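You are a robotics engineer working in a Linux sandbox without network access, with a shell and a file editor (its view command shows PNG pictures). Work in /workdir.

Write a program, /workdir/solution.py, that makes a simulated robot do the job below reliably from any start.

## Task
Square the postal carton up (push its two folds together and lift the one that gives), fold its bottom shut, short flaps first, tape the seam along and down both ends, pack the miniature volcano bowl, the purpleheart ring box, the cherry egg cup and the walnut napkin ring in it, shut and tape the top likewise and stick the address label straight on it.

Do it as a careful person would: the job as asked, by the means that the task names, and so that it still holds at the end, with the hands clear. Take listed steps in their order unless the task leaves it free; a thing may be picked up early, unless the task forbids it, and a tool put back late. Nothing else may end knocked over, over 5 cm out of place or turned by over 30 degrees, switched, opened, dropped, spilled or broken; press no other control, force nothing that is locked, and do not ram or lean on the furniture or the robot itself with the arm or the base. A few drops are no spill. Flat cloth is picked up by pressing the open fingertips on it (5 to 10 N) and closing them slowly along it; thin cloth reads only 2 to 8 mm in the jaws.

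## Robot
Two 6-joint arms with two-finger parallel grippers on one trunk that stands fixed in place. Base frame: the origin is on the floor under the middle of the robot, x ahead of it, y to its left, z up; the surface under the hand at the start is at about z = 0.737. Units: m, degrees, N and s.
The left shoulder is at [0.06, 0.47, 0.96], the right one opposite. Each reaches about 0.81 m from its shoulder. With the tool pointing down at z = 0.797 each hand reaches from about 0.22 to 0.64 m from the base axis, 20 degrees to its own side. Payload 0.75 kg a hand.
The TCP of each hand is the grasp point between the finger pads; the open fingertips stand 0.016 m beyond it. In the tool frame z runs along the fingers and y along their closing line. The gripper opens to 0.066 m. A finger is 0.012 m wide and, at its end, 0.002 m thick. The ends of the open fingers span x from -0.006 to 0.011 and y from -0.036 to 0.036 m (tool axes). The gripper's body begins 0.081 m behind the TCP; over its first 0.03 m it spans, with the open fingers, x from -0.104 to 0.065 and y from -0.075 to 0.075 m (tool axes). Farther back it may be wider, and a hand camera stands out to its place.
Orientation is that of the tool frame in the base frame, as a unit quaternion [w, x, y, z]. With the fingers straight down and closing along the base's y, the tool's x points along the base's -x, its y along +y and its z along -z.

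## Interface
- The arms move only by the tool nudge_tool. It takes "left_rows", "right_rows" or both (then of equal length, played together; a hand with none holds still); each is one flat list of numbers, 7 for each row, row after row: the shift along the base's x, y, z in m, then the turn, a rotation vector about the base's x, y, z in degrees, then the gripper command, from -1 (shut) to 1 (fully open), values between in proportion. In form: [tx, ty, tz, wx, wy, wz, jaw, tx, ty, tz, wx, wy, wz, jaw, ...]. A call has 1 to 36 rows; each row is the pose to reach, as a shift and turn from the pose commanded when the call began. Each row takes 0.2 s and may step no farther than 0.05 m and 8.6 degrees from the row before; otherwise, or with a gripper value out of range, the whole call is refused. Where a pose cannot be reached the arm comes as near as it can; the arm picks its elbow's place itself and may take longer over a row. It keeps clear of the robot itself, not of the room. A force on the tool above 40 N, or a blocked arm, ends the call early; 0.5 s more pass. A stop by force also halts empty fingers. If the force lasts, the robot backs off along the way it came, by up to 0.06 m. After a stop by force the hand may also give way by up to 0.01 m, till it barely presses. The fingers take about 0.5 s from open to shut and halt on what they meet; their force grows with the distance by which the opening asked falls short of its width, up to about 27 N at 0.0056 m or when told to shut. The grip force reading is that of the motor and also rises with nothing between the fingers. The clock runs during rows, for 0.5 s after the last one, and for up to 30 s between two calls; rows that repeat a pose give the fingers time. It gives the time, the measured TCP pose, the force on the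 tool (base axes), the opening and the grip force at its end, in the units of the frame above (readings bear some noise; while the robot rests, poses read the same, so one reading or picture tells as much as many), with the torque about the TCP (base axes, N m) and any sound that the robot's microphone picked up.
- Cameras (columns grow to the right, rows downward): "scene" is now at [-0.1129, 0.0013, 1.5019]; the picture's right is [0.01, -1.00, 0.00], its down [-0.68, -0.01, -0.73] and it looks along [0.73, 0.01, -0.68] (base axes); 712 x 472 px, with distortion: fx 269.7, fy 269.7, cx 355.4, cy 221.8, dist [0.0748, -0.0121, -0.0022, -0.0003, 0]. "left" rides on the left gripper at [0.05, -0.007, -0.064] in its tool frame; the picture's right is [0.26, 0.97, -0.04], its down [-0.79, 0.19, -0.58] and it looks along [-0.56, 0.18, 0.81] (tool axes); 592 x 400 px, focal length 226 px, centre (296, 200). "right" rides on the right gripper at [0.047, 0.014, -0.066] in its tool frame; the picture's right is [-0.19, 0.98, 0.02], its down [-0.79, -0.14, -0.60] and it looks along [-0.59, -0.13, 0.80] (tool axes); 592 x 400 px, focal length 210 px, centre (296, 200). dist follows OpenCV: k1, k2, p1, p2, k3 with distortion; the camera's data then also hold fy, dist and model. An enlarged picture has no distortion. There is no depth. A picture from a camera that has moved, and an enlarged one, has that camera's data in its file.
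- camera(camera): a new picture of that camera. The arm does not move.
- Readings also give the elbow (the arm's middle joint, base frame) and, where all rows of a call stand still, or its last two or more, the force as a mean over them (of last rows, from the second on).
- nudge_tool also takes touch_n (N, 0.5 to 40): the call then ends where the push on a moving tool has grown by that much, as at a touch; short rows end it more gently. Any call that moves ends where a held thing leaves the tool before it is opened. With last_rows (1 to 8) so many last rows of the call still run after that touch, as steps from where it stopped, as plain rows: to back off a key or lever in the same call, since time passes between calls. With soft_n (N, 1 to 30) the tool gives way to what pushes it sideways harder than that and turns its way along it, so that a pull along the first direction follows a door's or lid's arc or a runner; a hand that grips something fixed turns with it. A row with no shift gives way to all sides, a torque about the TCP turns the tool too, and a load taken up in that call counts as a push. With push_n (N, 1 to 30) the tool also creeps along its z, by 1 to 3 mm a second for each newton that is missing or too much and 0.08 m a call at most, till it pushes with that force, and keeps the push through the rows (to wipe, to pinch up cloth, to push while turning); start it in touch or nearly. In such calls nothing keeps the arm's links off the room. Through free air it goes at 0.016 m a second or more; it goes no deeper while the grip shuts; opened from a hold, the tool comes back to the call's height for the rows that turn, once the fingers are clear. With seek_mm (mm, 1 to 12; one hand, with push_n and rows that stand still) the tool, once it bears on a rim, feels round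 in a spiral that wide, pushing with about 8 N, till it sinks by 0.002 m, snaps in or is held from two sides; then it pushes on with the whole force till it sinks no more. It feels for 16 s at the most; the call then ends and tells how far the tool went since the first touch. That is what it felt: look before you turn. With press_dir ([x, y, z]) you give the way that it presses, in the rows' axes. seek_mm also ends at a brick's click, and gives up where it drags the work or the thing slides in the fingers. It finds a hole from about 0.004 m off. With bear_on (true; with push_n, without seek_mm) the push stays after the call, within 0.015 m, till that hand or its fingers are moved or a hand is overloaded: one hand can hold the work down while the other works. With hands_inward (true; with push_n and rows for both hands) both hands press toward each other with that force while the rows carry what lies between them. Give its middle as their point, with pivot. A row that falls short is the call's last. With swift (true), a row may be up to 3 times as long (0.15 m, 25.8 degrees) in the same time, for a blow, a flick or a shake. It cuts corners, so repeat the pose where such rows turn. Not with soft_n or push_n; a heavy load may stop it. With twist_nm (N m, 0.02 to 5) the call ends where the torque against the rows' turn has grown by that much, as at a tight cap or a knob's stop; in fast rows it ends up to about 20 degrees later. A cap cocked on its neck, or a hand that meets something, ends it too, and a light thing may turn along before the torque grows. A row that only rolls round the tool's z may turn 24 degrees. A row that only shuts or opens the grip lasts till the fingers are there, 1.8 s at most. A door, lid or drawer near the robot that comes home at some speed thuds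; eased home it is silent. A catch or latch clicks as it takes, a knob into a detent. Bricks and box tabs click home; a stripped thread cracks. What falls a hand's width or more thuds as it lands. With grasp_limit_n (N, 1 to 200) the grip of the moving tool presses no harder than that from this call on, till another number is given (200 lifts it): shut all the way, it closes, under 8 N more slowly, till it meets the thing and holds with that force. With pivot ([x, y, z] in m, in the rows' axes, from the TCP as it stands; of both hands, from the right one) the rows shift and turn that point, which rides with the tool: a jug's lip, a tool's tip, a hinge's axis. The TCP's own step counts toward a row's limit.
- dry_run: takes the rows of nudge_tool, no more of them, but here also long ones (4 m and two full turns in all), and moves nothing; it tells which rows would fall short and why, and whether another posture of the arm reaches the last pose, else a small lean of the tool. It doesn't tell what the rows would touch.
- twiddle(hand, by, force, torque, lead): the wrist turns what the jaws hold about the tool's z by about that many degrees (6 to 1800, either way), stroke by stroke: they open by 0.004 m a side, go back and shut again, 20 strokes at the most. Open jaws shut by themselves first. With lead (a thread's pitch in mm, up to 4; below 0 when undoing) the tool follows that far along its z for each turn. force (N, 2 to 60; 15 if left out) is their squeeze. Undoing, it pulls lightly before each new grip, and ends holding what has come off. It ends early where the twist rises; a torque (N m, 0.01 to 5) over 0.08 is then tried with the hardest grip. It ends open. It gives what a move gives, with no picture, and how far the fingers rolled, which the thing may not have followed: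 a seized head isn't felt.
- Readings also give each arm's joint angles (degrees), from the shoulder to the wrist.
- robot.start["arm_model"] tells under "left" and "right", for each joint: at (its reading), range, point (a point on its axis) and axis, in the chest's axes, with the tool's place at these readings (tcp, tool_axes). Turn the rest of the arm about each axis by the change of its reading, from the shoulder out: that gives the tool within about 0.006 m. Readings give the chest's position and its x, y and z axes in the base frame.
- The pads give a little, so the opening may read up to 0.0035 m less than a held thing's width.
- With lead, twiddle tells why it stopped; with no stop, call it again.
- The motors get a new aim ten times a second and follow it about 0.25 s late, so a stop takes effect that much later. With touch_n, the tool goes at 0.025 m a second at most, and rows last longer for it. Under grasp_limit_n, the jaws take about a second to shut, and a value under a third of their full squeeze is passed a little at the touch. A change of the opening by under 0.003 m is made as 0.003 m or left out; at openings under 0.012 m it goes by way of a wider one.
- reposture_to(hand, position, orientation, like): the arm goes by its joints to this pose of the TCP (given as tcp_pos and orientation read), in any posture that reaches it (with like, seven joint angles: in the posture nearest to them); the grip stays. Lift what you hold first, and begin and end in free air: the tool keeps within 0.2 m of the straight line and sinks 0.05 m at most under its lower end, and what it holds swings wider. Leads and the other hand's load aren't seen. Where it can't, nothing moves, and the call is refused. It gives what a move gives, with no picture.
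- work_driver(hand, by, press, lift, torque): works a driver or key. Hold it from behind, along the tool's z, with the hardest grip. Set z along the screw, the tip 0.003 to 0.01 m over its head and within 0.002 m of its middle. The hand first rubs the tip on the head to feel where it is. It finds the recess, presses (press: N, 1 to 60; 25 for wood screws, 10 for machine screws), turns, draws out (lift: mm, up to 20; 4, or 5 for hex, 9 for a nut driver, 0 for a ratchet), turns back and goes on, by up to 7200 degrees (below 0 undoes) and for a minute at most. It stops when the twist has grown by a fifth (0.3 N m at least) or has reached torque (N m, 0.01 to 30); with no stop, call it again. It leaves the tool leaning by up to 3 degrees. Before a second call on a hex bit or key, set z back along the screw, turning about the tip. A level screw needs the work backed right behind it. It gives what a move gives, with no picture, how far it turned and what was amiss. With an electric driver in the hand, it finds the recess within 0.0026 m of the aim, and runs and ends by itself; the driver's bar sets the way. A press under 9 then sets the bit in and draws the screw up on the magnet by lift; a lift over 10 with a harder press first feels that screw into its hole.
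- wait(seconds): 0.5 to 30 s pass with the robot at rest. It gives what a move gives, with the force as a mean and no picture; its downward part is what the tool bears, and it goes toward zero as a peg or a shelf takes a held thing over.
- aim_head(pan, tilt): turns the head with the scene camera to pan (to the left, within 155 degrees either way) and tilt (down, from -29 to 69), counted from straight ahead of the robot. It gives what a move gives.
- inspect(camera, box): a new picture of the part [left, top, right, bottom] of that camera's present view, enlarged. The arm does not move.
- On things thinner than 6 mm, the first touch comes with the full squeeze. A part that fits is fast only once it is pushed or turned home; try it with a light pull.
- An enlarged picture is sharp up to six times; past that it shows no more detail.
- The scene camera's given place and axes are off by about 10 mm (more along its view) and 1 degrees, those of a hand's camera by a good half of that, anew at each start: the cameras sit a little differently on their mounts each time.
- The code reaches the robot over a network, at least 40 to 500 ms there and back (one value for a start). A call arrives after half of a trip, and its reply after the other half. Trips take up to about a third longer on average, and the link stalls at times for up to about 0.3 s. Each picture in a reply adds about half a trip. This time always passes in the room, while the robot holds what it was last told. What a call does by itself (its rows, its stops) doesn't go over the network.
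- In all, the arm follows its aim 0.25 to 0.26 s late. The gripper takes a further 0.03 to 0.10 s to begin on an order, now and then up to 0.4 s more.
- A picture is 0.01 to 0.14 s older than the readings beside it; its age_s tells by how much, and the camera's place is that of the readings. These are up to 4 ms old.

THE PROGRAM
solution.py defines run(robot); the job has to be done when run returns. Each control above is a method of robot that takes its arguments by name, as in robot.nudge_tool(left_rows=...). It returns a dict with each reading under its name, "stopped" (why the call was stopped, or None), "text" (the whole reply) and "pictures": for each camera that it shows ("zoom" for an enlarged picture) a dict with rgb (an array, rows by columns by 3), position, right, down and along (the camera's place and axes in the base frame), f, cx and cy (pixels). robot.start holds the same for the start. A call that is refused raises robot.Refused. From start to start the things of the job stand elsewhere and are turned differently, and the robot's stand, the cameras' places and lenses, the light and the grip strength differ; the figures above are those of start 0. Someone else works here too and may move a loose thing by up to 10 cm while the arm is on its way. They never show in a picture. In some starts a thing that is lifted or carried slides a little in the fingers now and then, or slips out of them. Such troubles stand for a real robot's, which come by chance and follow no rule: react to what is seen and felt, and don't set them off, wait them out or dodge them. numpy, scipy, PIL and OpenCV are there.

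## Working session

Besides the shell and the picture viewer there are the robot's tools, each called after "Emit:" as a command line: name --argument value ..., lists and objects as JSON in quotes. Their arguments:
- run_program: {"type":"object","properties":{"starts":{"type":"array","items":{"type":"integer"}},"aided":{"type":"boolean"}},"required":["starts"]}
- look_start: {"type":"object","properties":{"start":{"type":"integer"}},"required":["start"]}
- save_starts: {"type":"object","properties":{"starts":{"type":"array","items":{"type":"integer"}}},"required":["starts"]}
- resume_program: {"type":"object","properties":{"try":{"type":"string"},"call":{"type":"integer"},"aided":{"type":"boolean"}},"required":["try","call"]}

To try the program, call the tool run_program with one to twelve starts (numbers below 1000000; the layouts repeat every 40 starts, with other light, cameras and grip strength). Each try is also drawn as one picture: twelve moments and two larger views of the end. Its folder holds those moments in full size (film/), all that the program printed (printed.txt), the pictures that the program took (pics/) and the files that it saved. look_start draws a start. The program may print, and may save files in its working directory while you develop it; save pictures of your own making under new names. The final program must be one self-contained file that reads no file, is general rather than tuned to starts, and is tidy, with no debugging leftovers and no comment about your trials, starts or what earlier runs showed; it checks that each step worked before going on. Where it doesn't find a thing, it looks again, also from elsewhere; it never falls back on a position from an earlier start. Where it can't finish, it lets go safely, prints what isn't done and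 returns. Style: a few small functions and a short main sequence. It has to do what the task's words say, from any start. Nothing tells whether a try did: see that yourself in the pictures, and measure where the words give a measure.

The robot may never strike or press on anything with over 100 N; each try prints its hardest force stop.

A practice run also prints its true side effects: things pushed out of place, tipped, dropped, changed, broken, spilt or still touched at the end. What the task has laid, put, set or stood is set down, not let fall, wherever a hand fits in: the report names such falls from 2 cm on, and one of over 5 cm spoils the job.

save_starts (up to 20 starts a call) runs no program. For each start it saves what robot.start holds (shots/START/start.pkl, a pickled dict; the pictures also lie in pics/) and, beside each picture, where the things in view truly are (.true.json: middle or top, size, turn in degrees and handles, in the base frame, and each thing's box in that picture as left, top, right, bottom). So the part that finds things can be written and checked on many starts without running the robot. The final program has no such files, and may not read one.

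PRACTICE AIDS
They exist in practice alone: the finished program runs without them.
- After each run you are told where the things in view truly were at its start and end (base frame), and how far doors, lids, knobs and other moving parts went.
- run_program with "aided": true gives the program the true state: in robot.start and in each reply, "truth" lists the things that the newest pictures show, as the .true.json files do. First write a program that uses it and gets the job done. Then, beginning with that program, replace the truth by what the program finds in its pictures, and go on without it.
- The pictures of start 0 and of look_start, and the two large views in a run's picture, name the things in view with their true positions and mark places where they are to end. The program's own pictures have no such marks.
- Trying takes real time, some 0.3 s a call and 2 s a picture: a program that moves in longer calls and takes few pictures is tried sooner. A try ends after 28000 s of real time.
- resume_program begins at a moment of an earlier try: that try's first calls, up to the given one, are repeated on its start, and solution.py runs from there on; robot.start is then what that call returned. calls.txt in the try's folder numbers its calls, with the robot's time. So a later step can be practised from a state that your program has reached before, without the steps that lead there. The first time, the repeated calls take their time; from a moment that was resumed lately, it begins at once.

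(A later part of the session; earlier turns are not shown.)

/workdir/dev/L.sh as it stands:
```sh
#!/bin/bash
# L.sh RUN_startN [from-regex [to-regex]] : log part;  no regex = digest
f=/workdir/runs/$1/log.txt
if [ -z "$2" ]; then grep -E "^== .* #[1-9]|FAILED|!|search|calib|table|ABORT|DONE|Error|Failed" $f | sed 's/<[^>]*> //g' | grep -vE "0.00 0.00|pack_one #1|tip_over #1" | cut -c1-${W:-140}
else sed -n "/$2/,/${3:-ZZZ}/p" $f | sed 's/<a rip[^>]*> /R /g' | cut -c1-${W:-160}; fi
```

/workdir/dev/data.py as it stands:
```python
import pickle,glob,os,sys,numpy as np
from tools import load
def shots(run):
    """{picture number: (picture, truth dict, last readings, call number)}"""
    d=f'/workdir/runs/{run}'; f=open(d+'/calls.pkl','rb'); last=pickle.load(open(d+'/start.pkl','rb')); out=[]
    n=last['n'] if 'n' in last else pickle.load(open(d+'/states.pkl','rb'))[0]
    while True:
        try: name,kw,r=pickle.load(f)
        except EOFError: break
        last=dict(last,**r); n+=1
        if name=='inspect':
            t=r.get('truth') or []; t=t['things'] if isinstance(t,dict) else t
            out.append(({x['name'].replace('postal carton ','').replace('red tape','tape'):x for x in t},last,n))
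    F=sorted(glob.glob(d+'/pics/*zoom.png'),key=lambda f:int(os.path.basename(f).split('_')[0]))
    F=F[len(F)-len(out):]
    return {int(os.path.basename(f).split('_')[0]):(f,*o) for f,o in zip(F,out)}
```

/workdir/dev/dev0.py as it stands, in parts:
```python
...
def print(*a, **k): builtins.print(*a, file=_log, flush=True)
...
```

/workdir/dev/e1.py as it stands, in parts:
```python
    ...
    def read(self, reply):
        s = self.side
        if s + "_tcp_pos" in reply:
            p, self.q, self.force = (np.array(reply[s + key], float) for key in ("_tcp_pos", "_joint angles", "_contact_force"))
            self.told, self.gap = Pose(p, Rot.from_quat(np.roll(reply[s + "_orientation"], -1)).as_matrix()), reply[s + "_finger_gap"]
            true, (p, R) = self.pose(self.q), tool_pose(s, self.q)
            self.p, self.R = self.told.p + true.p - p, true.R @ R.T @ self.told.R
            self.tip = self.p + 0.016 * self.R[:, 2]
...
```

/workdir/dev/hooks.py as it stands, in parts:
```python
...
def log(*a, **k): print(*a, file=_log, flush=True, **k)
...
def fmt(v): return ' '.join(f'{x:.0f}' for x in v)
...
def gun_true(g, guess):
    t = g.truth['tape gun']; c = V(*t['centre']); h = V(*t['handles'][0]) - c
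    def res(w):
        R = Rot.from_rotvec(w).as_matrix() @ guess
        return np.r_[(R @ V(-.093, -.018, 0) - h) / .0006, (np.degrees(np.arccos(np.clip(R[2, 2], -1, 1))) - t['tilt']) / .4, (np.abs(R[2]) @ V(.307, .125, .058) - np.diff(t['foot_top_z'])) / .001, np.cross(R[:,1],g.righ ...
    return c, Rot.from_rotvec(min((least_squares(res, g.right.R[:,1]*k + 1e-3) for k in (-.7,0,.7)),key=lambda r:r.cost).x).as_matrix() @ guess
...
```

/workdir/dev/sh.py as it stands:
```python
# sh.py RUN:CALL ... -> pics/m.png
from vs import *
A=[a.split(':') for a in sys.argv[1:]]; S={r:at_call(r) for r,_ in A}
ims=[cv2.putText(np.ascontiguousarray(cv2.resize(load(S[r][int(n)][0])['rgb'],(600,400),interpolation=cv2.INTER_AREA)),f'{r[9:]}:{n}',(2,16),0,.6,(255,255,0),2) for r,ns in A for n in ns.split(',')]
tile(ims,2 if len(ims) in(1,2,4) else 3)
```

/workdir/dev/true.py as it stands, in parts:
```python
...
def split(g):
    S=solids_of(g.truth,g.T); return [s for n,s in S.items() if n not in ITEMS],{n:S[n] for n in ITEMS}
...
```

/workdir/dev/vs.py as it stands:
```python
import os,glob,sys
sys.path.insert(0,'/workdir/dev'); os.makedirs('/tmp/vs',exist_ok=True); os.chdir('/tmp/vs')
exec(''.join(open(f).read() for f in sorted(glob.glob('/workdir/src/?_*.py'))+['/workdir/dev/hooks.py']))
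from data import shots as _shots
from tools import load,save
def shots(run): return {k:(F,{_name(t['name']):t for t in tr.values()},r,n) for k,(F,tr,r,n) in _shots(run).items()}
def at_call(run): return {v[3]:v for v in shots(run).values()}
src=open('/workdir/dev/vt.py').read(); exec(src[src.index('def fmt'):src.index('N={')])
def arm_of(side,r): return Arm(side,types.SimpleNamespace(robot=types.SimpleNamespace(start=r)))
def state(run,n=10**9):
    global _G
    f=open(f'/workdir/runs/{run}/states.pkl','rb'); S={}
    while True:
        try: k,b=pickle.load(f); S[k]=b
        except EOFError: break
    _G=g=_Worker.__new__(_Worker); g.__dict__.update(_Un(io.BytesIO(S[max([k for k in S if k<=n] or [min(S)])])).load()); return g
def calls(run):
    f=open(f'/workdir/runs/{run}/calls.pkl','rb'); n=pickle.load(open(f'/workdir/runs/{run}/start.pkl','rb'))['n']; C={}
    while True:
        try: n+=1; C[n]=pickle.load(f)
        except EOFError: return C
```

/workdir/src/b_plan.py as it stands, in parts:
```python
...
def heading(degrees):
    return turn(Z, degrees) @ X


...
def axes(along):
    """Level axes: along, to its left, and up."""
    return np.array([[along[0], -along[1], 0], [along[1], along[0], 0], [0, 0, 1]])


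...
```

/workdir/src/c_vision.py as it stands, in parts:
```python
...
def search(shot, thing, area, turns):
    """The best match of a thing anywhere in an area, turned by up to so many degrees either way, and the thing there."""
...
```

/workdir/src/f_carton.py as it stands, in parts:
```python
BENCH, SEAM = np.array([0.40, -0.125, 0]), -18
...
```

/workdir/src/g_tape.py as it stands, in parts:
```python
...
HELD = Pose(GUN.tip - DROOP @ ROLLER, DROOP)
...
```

View /workdir/pics/m.png

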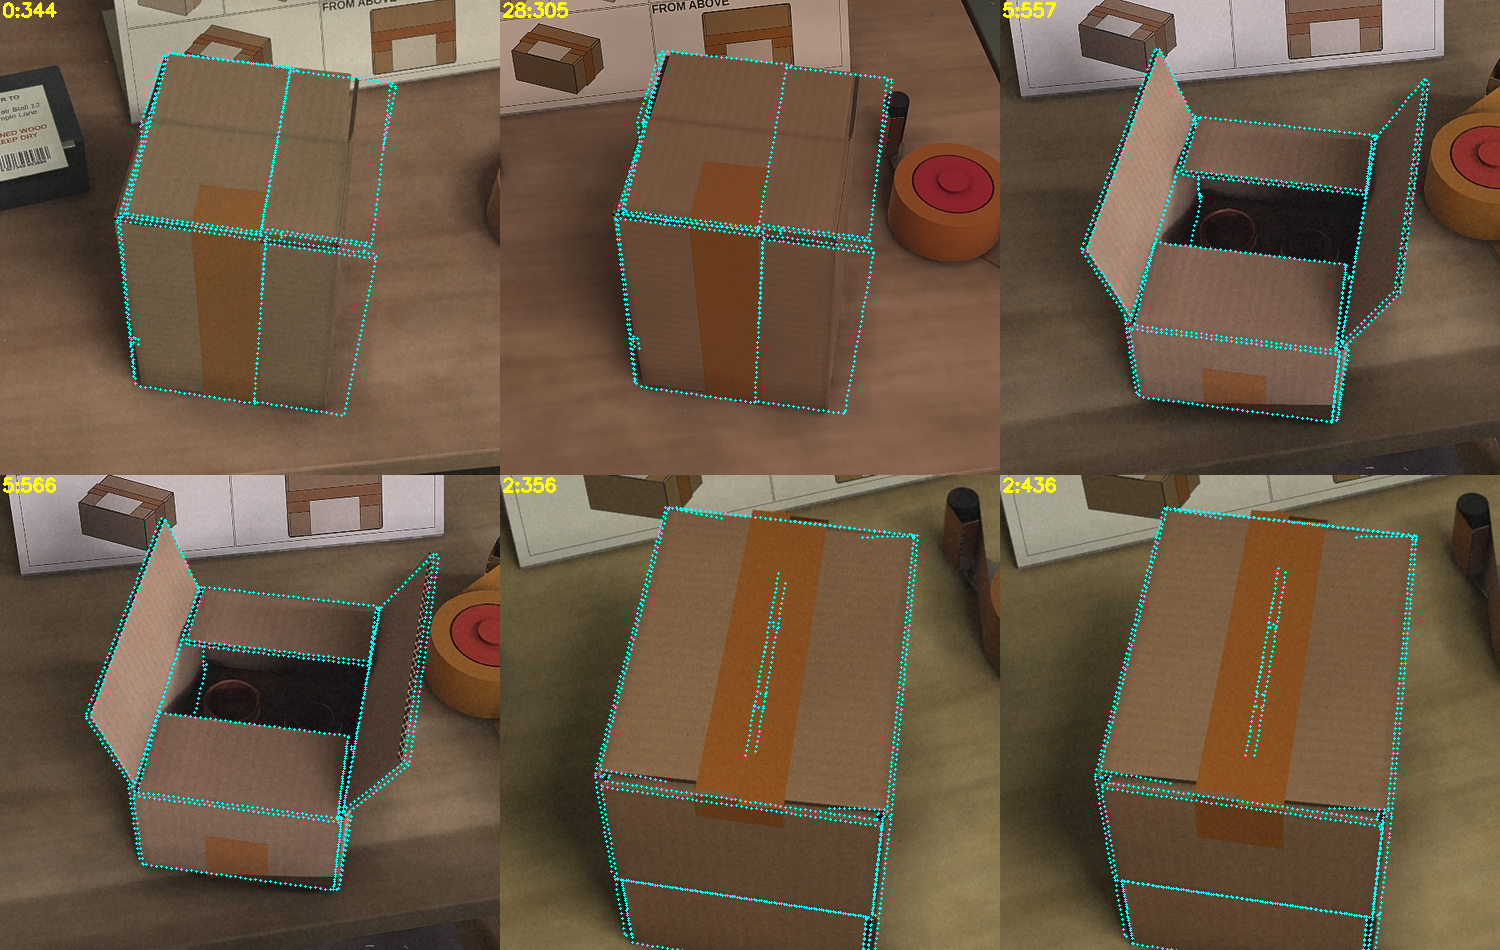

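```bash
cd /workdir; W=140 dev/L.sh 083_start5 "== 11 fold_short_flaps #0" "== 13" | grep -v '!!'; dev/L.sh 083_start5 "== 13 tape #0" FAILED | tail -7 | cut -c1-110;  dev/L.sh 083_start5 "== 13 tape #1" FAILED | sed -n '4,5p;14,40p' | awk 'NR<3||NR%2' | cut -c1-110
```

```text
== 11 fold_short_flaps #0 call 548 t 1127 cpu 92
  553 short: 439 -47 784 yaw -20 tilt 90 a 88 bb90 bf90 bl90 br90 tl149 tr131 | l 6 -1 5 F -2 2 5 g 25 | r 4 2 15 F -4 -5 20 g 36
  557 carton 0.42 412 -121 -21 88 -19 80 -24 88 | e ? yaw -21 tilt 90 a -1 tb-24
== 11 fold_short_flaps #1 call 557 t 1158 cpu 94
  562 short: 449 -52 784 yaw -21 tilt 90 a 88 bb90 bf90 bl90 br90 tl155 tr131 | l 7 1 4 F -3 4 4 g 24 | r 6 -1 12 F -2 -5 19 g 38
  566 carton 0.43 421 -125 -22 88 -19 80 -29 90 | e ? yaw -22 tilt 90 a -1 tb-24
== 11 fold_short_flaps #2 call 566 t 1191 cpu 96
  571 short: 456 -53 784 yaw -22 tilt 90 a 88 bb90 bf90 bl90 br90 tl159 tr131 | l 2 1 0 F -4 7 2 g 24 | r 5 0 15 F -3 -5 19 g 35
  575 carton 0.42 427 -127 -23 88 -19 80 -24 94 | e ? yaw -23 tilt 90 a -1 tb-24
== 11 fold_short_flaps #3 call 575 t 1222 cpu 97
  577 carton 0.40 427 -127 -23 88 -19 80 -25 94 | e -2 0 yaw -23 tilt 90 a 88 bb90 bf90 tb-24 tf-19 tl94 tr79
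  583 tipped: 426 -52 784 yaw -21 tilt 90 a 88 bb90 bf90 bl90 br90 tb-21 tf3 tl94 tr79 | l 4 2 -3 F -5 4 3 g 53 | r -0 -1 0 F -1 -0 4 g 53
  586 carton 0.43 399 -125 -21 88 3 80 -24 93 | e ? yaw -21 tilt 90 a -1 tb-21
  591 short: 428 -55 784 yaw -21 tilt 90 a 88 bb90 bf90 bl90 br90 tl159 tr151 | l -1 1 0 F -4 4 4 g 24 | r 6 -3 6 F 3 -1 7 g 24
  595 carton 0.44 401 -129 -22 88 3 92 -24 94 | e ? yaw -21 tilt 90 a -1 tb-24
== 12 fold_long_flaps #0 call 595 t 1282 cpu 102
  601 long: 427 -54 784 yaw -18 tilt 90 a 88 bb90 bf90 bl90 tb90 tf90 tl95 tr91 | l 1 -1 2 F -3 3 10 g 66 | r 3 1 3 F 0 -1 11 g 66
  604 carton 0.42 403 -128 -18 88 53 92 54 94 | e ? yaw -18 tilt 90 a -1 tb53
== 13 tape #0 call 604 t 1314 cpu 103
<rip>   654 0.52 e 0 5 4 box 2 1 5 TRUE -1 8 14 miss 7 12 1 lag 19 -1 -4 fix -27 -34 -4
  657 0.59 e 1 6 4 box 2 1 5 TRUE -1 8 14 miss 8 12 1 lag 18 -1 -4 fix -35 -46 -8
<rip, rip>   659 0.59 e 3 2 5 box 2 1 5 TRUE 20 11 15 miss 3 12 3 lag 19 -1 -3 fix -37 -55 -10
  661 0.58 e 1 2 4 box 2 1 5 TRUE 50 24 17 miss 4 26 5 lag 20 3 -11 fix -40 -73 -18
  663 0.59 e 1 2 4 box 2 1 5 TRUE 68 29 20 miss -6 31 7 lag 16 6 -14 fix -36 -94 -28
  665 0.57 e 2 2 4 box 2 0 5 TRUE 100 28 22 miss -0 30 10 lag 16 11 -18 fix -36 -115 -40
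  666 FAILED the tape gun does not follow the seam @1334: 426 -34 784 yaw -18 tilt 90 a 88 bb90 bf90 bl90 tb90
  695 0.59 held 150 32 132 rot -0 2 2 e 7 5 7
  699 carton 0.25 404 -107 -18 89 90 90 90 90 | e -1 0 yaw -18 tilt 90 a 88 bf90 bl90 tb90 tf90 tl95 tr91
  719 0.55 e -3 2 3 box -50 -3 5 TRUE -154 -0 32 miss -6 19 5 lag -6 1 6 fix 6 -14 -3
  723 0.57 e -1 1 4 box -54 -7 5 TRUE -145 -38 -10 miss 3 -3 -23 lag 2 9 -18 fix 0 -7 -21
  727 0.49 e -0 2 5 box -65 -23 5 TRUE -119 -70 -40 miss -8 -26 -52 lag 4 11 -17 fix -5 -3 -45
  731 0.34 e 43 9 7 box -63 -27 5 TRUE -118 -44 -68 miss -7 11 -77 lag -10 18 -17 fix -12 -22 -71
  736 0.43 e 4 3 7 box -119 3 5 TRUE -123 11 -93 miss -17 19 -102 lag 17 -2 -10 fix -20 6 -97
<rip>   740 0.36 e 3 4 12 box -131 4 5 TRUE -122 13 -92 miss -60 20 -97 lag -38 14 -2 fix 44 -19 -101
```

```bash
cd /workdir/dev; cat > tp.py <<'E'
# tp.py RUN a b : true roller place, steer/camber, forces
from vs import *
r,a,b=sys.argv[1],int(sys.argv[2]),int(sys.argv[3]); S=at_call(r); g=state(r,a)
for l in open(f'/workdir/runs/{r}/log.txt'):
    m=re.search(r'^(.*?) +(\d+) ([\d.]+) e (.*?) (box .*? )?(TRUE .*? )?miss (.*) lag (.*) fix (.*)',l)
    if m and a<=int(m[2])<=b:
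        F,g.truth,x,n=S[int(m[2])]; g.right.read(x); g.left.read(x); c,G=gun_true(g,g.right.R@HELD.R); ax=G[:,2]@axes(-heading(SEAM))
        print(n,'S'*('snap' in m[1])+'r'*('rip' in m[1]),(m[6] or '')[5:],'| steer',fmt(np.degrees(ax[[0,2]])),'| fix',m[9],'| F',fmt(g.right.force@axes(-heading(SEAM))),'L',fmt(g.left.force@axes(-heading(SEAM))),f'g{g.right.gap*1000:.0f}',m[5] if m[5] and max(abs(int(v)) for v in m[5].split()[1:])>8 else '')
E
python3 tp.py 083_start5 604 722; echo; python3 tp.py 083_start2 325 345
```

```text
622  -138 -8 -53  | steer 3 -1 | fix 31 4 -6 | F -2 -3 -2 L -1 4 18 g22 
624  -120 -0 -57  | steer 2 -1 | fix 53 -0 -13 | F -9 -7 -6 L 1 2 18 g22 
626 r -118 -2 -61  | steer 2 -1 | fix 63 -4 -15 | F -9 -6 -5 L 0 2 18 g23 
628  -120 1 -60  | steer 5 -1 | fix 35 -9 -14 | F -16 -5 -5 L 3 1 19 g25 
631  -120 -9 -67  | steer 5 -1 | fix 28 -5 -2 | F -13 -5 -4 L 1 1 18 g24 
633 Sr -120 -10 -39  | steer 5 -1 | fix 31 -2 -3 | F -6 -2 -9 L 1 1 18 g24 
635  -118 -7 -25  | steer 5 -1 | fix 31 -0 -3 | F -7 -1 -8 L 2 1 18 g24 
637 r -118 -5 -10  | steer 5 -1 | fix 31 -1 -4 | F -7 -1 -10 L 1 1 20 g24 
640  -77 -1 21  | steer 3 1 | fix 9 -4 -1 | F -6 -6 -2 L 1 1 18 g22 
642  -91 -1 21  | steer 4 2 | fix 2 -7 2 | F 6 5 -6 L 1 0 17 g22 
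644  -99 -4 23  | steer 5 2 | fix 2 -8 3 | F 5 6 -6 L 2 1 19 g22 
646 r -103 -2 12  | steer 4 3 | fix 8 -9 2 | F -2 -2 9 L -1 -0 16 g22 
648 r -60 -4 12  | steer 5 4 | fix -2 -9 3 | F -5 -4 4 L -0 0 17 g22 
650 r -36 5 13  | steer 5 7 | fix -15 -16 1 | F -5 -5 3 L 1 0 17 g22 
652 r -22 9 14  | steer 6 10 | fix -22 -25 -1 | F -5 -4 3 L -0 -0 18 g22 
654 r -1 8 14  | steer 6 13 | fix -27 -34 -4 | F -5 -6 3 L 0 1 18 g22 
657  -1 8 14  | steer 6 13 | fix -35 -46 -8 | F -4 -6 3 L -2 1 16 g22 
659 r 20 11 15  | steer 6 19 | fix -37 -55 -10 | F -1 -0 4 L -1 1 16 g22 
661  50 24 17  | steer 8 26 | fix -40 -73 -18 | F -4 -7 -1 L -2 2 17 g22 
663  68 29 20  | steer 7 32 | fix -36 -94 -28 | F 0 6 0 L -2 0 17 g22 
665  100 28 22  | steer 5 38 | fix -36 -115 -40 | F 1 6 -2 L 0 -0 18 g22 
702  -139 -8 -46  | steer 2 -1 | fix 9 4 -4 | F -3 -2 -2 L 3 -1 17 g22 
704  -129 -2 -55  | steer 3 -1 | fix 45 4 -10 | F -6 -7 -5 L 2 -0 16 g22 
706 r -120 2 -56  | steer 5 -1 | fix 68 -0 -13 | F -9 -6 -4 L 2 -0 16 g22 
708  -120 -3 -63  | steer 5 -1 | fix 67 3 -2 | F -10 -5 -4 L 2 -1 16 g24 box -42 1 5 
710 Sr -120 -5 -34  | steer 6 -2 | fix 69 4 -4 | F -6 -1 -8 L 1 -1 18 g24 box -43 1 5 
712  -120 -4 -22  | steer 6 -2 | fix 70 4 -5 | F -6 -1 -9 L 3 -2 16 g24 box -47 0 5 
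714 r -119 -8 -6  | steer 5 -2 | fix 73 6 -4 | F -3 3 -9 L 2 -1 16 g24 box -46 0 5 
717  -75 -0 22  | steer 4 -1 | fix 0 5 2 | F -5 -6 -2 L 2 -1 16 g22 box -48 0 5 
719  -154 -0 32  | steer 5 -1 | fix 6 -14 -3 | F 6 5 -5 L 3 -0 17 g22 box -50 -3 5 
721  -146 -37 27  | steer -0 -1 | fix 4 -11 -3 | F 6 7 -7 L 2 -1 17 g22 box -53 -7 5 

326  125 0 -10  | steer 3 -4 | fix -12 -14 9 | F -3 4 -4 L -2 1 18 g22 
328  134 2 -11  | steer 3 -4 | fix -14 -13 10 | F -4 4 -3 L -4 1 19 g22 
330 r 125 30 -20  | steer 18 -7 | fix -21 -42 20 | F 8 -5 -6 L -3 1 18 g24 
333  124 9 -17  | steer 19 -6 | fix -29 -48 25 | F 6 -3 -5 L -3 2 19 g25 
336  126 11 -19  | steer 22 -4 | fix -38 -57 32 | F 7 -5 -5 L -2 1 18 g26 
338 S 125 10 -33  | steer 24 -3 | fix -44 -61 35 | F 5 1 -1 L -2 1 18 g27 
340  126 10 -33  | steer 25 -2 | fix -45 -66 29 | F 8 -1 4 L -2 1 17 g26 
342  128 17 -63  | steer 28 -0 | fix -49 -76 33 | F 7 -0 -0 L -3 1 17 g26 
```

```bash
cd /workdir/dev; grep -E " (622|624|626|702|704|706) " ../runs/083_start5/log.txt | cut -c1-110; for s in 0 1 2 5 14 23 28; do grep -oE "e -?[0-9]+ -?[0-9]+ -?[0-9]+ box -?[0-9]+ -?[0-9]+" ../runs/083_start$s/log.txt | awk -v s=$s '{a=$2-$6;b=$3-$7; A+=a;B+=b;AA+=a*a;BB+=b*b;n++; if(a*a>m*m)m=a; if(b*b>k*k)k=b; if($6*$6>x*x)x=$6} END{printf "%d n %d along %.1f+-%.1f max %d lat %.1f+-%.1f max %d boxmax %d\n",s,n,A/n,sqrt(AA/n-A*A/n/n),m,B/n,sqrt(BB/n-B*B/n/n),k,x}'; done; python3 sh.py 083_start5:622,708,650 083_start2:330
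```

```text
  622 0.43 e -26 3 8 box 1 0 1 TRUE -138 -8 -53 miss -31 -4 6 lag -3 -1 1 fix 31 4 -6
  624 0.36 e -36 4 13 box 2 0 1 TRUE -120 -0 -57 miss -22 4 7 lag -17 4 3 fix 53 -0 -13
<rip>   626 0.37 e -25 5 12 box 2 0 1 TRUE -118 -2 -61 miss -10 3 2 lag -20 4 6 fix 63 -4 -15
  702 0.50 e -4 5 2 box 1 1 5 TRUE -139 -8 -46 miss -9 -4 4 lag -5 -1 5 fix 9 4 -4
  704 0.44 e -40 3 13 box 1 0 5 TRUE -129 -2 -55 miss -36 1 5 lag -5 2 -1 fix 45 4 -10
<rip>   706 0.32 e -37 3 13 box 1 0 5 TRUE -120 2 -56 miss -23 4 3 lag -22 5 4 fix 68 -0 -13
0 n 25 along -1.3+-3.3 max -6 lat -0.1+-3.0 max -8 boxmax -1
1 n 49 along 0.7+-3.1 max 9 lat 1.9+-1.5 max 6 boxmax -3
2 n 79 along -1.9+-3.4 max -8 lat 0.3+-5.2 max -24 boxmax 2
5 n 90 along 10.7+-35.3 max 134 lat 3.3+-6.5 max 36 boxmax -131
14 n 53 along -1.9+-7.7 max -37 lat 2.3+-2.7 max 8 boxmax -5
23 n 48 along -2.1+-4.4 max 10 lat 1.6+-2.7 max -7 boxmax -4
28 n 26 along -1.3+-5.6 max 10 lat 1.2+-4.0 max -8 boxmax 3
```

View /workdir/pics/m.png

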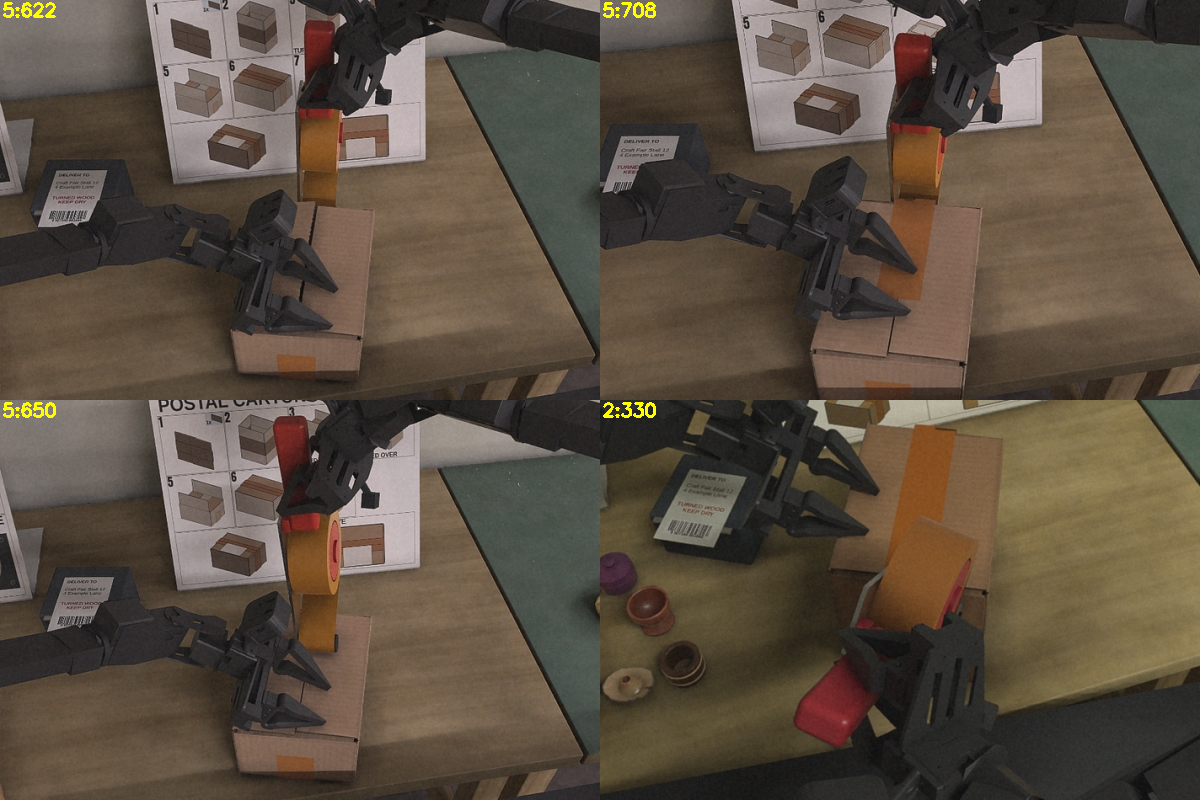

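```bash
cd /workdir && wc -l src/* && ls dev runs | head -150
```

```text
  241 src/a_core.py
  123 src/b_plan.py
  141 src/c_vision.py
  248 src/d_things.py
  116 src/e_items.py
  291 src/f_carton.py
  209 src/g_tape.py
   88 src/h_label.py
   66 src/i_job.py
 1523 total
dev:
L.sh
M.sh
all.sh
b.sh
blk.py
cams.pkl
cl.py
core.py
core_old.py
data.py
dev0.py
e1.py
e2.py
e3.py
e4.py
e5.py
e6.py
e7.py
e8.py
e9.py
fl.py
gun0.py
hooks.py
ident.py
last.sh
layouts.py
lead.py
long0.py
mk.sh
mk4.sh
mk5.sh
mock.py
mock2.py
models.py
mont.py
motion0.py
off.py
ov.py
plan.py
rc.py
res.py
sh.py
st.py
steps.py
steps2.py
steps3.py
steps_old.py
sub.py
t.py
t1.py
t10.py
t11.py
t12.py
t2.py
t3.py
t4.py
t5.py
t6.py
t7.py
t8.py
t9.py
tools.py
tp.py
true.py
vision.py
vs.py
vt.py
x1.py

runs:
002_start1
003_start0
004_start0
005_start0
006_start0
007_start1
007_start11
007_start13
007_start15
007_start18
007_start2
007_start3
007_start4
007_start5
007_start6
007_start7
007_start8
008_start4
008_start5
009_start18
010_start18
011_start8
012_start8
013_start18
014_start18
015_start18
016_start18
017_start18
018_start18
019_start1
019_start18
019_start4
020_start18
021_start18
022_start18
023_start18
024_start18
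025_start18
026_start18
027_start18
028_start18
029_start18
030_start18
031_start18
032_start18
033_start18
034_start18
035_start18
036_start18
037_start18
038_start18
039_start18
040_start18
041_start18
042_start1
042_start11
042_start13
042_start3
042_start4
042_start8
043_start11
043_start3
043_start8
044_start11
044_start8
045_start1
045_start11
045_start8
047_start10
047_start19
047_start25
048_start1
048_start4
048_start7
049_start4
050_start1
050_start26
050_start7
051_start1
```

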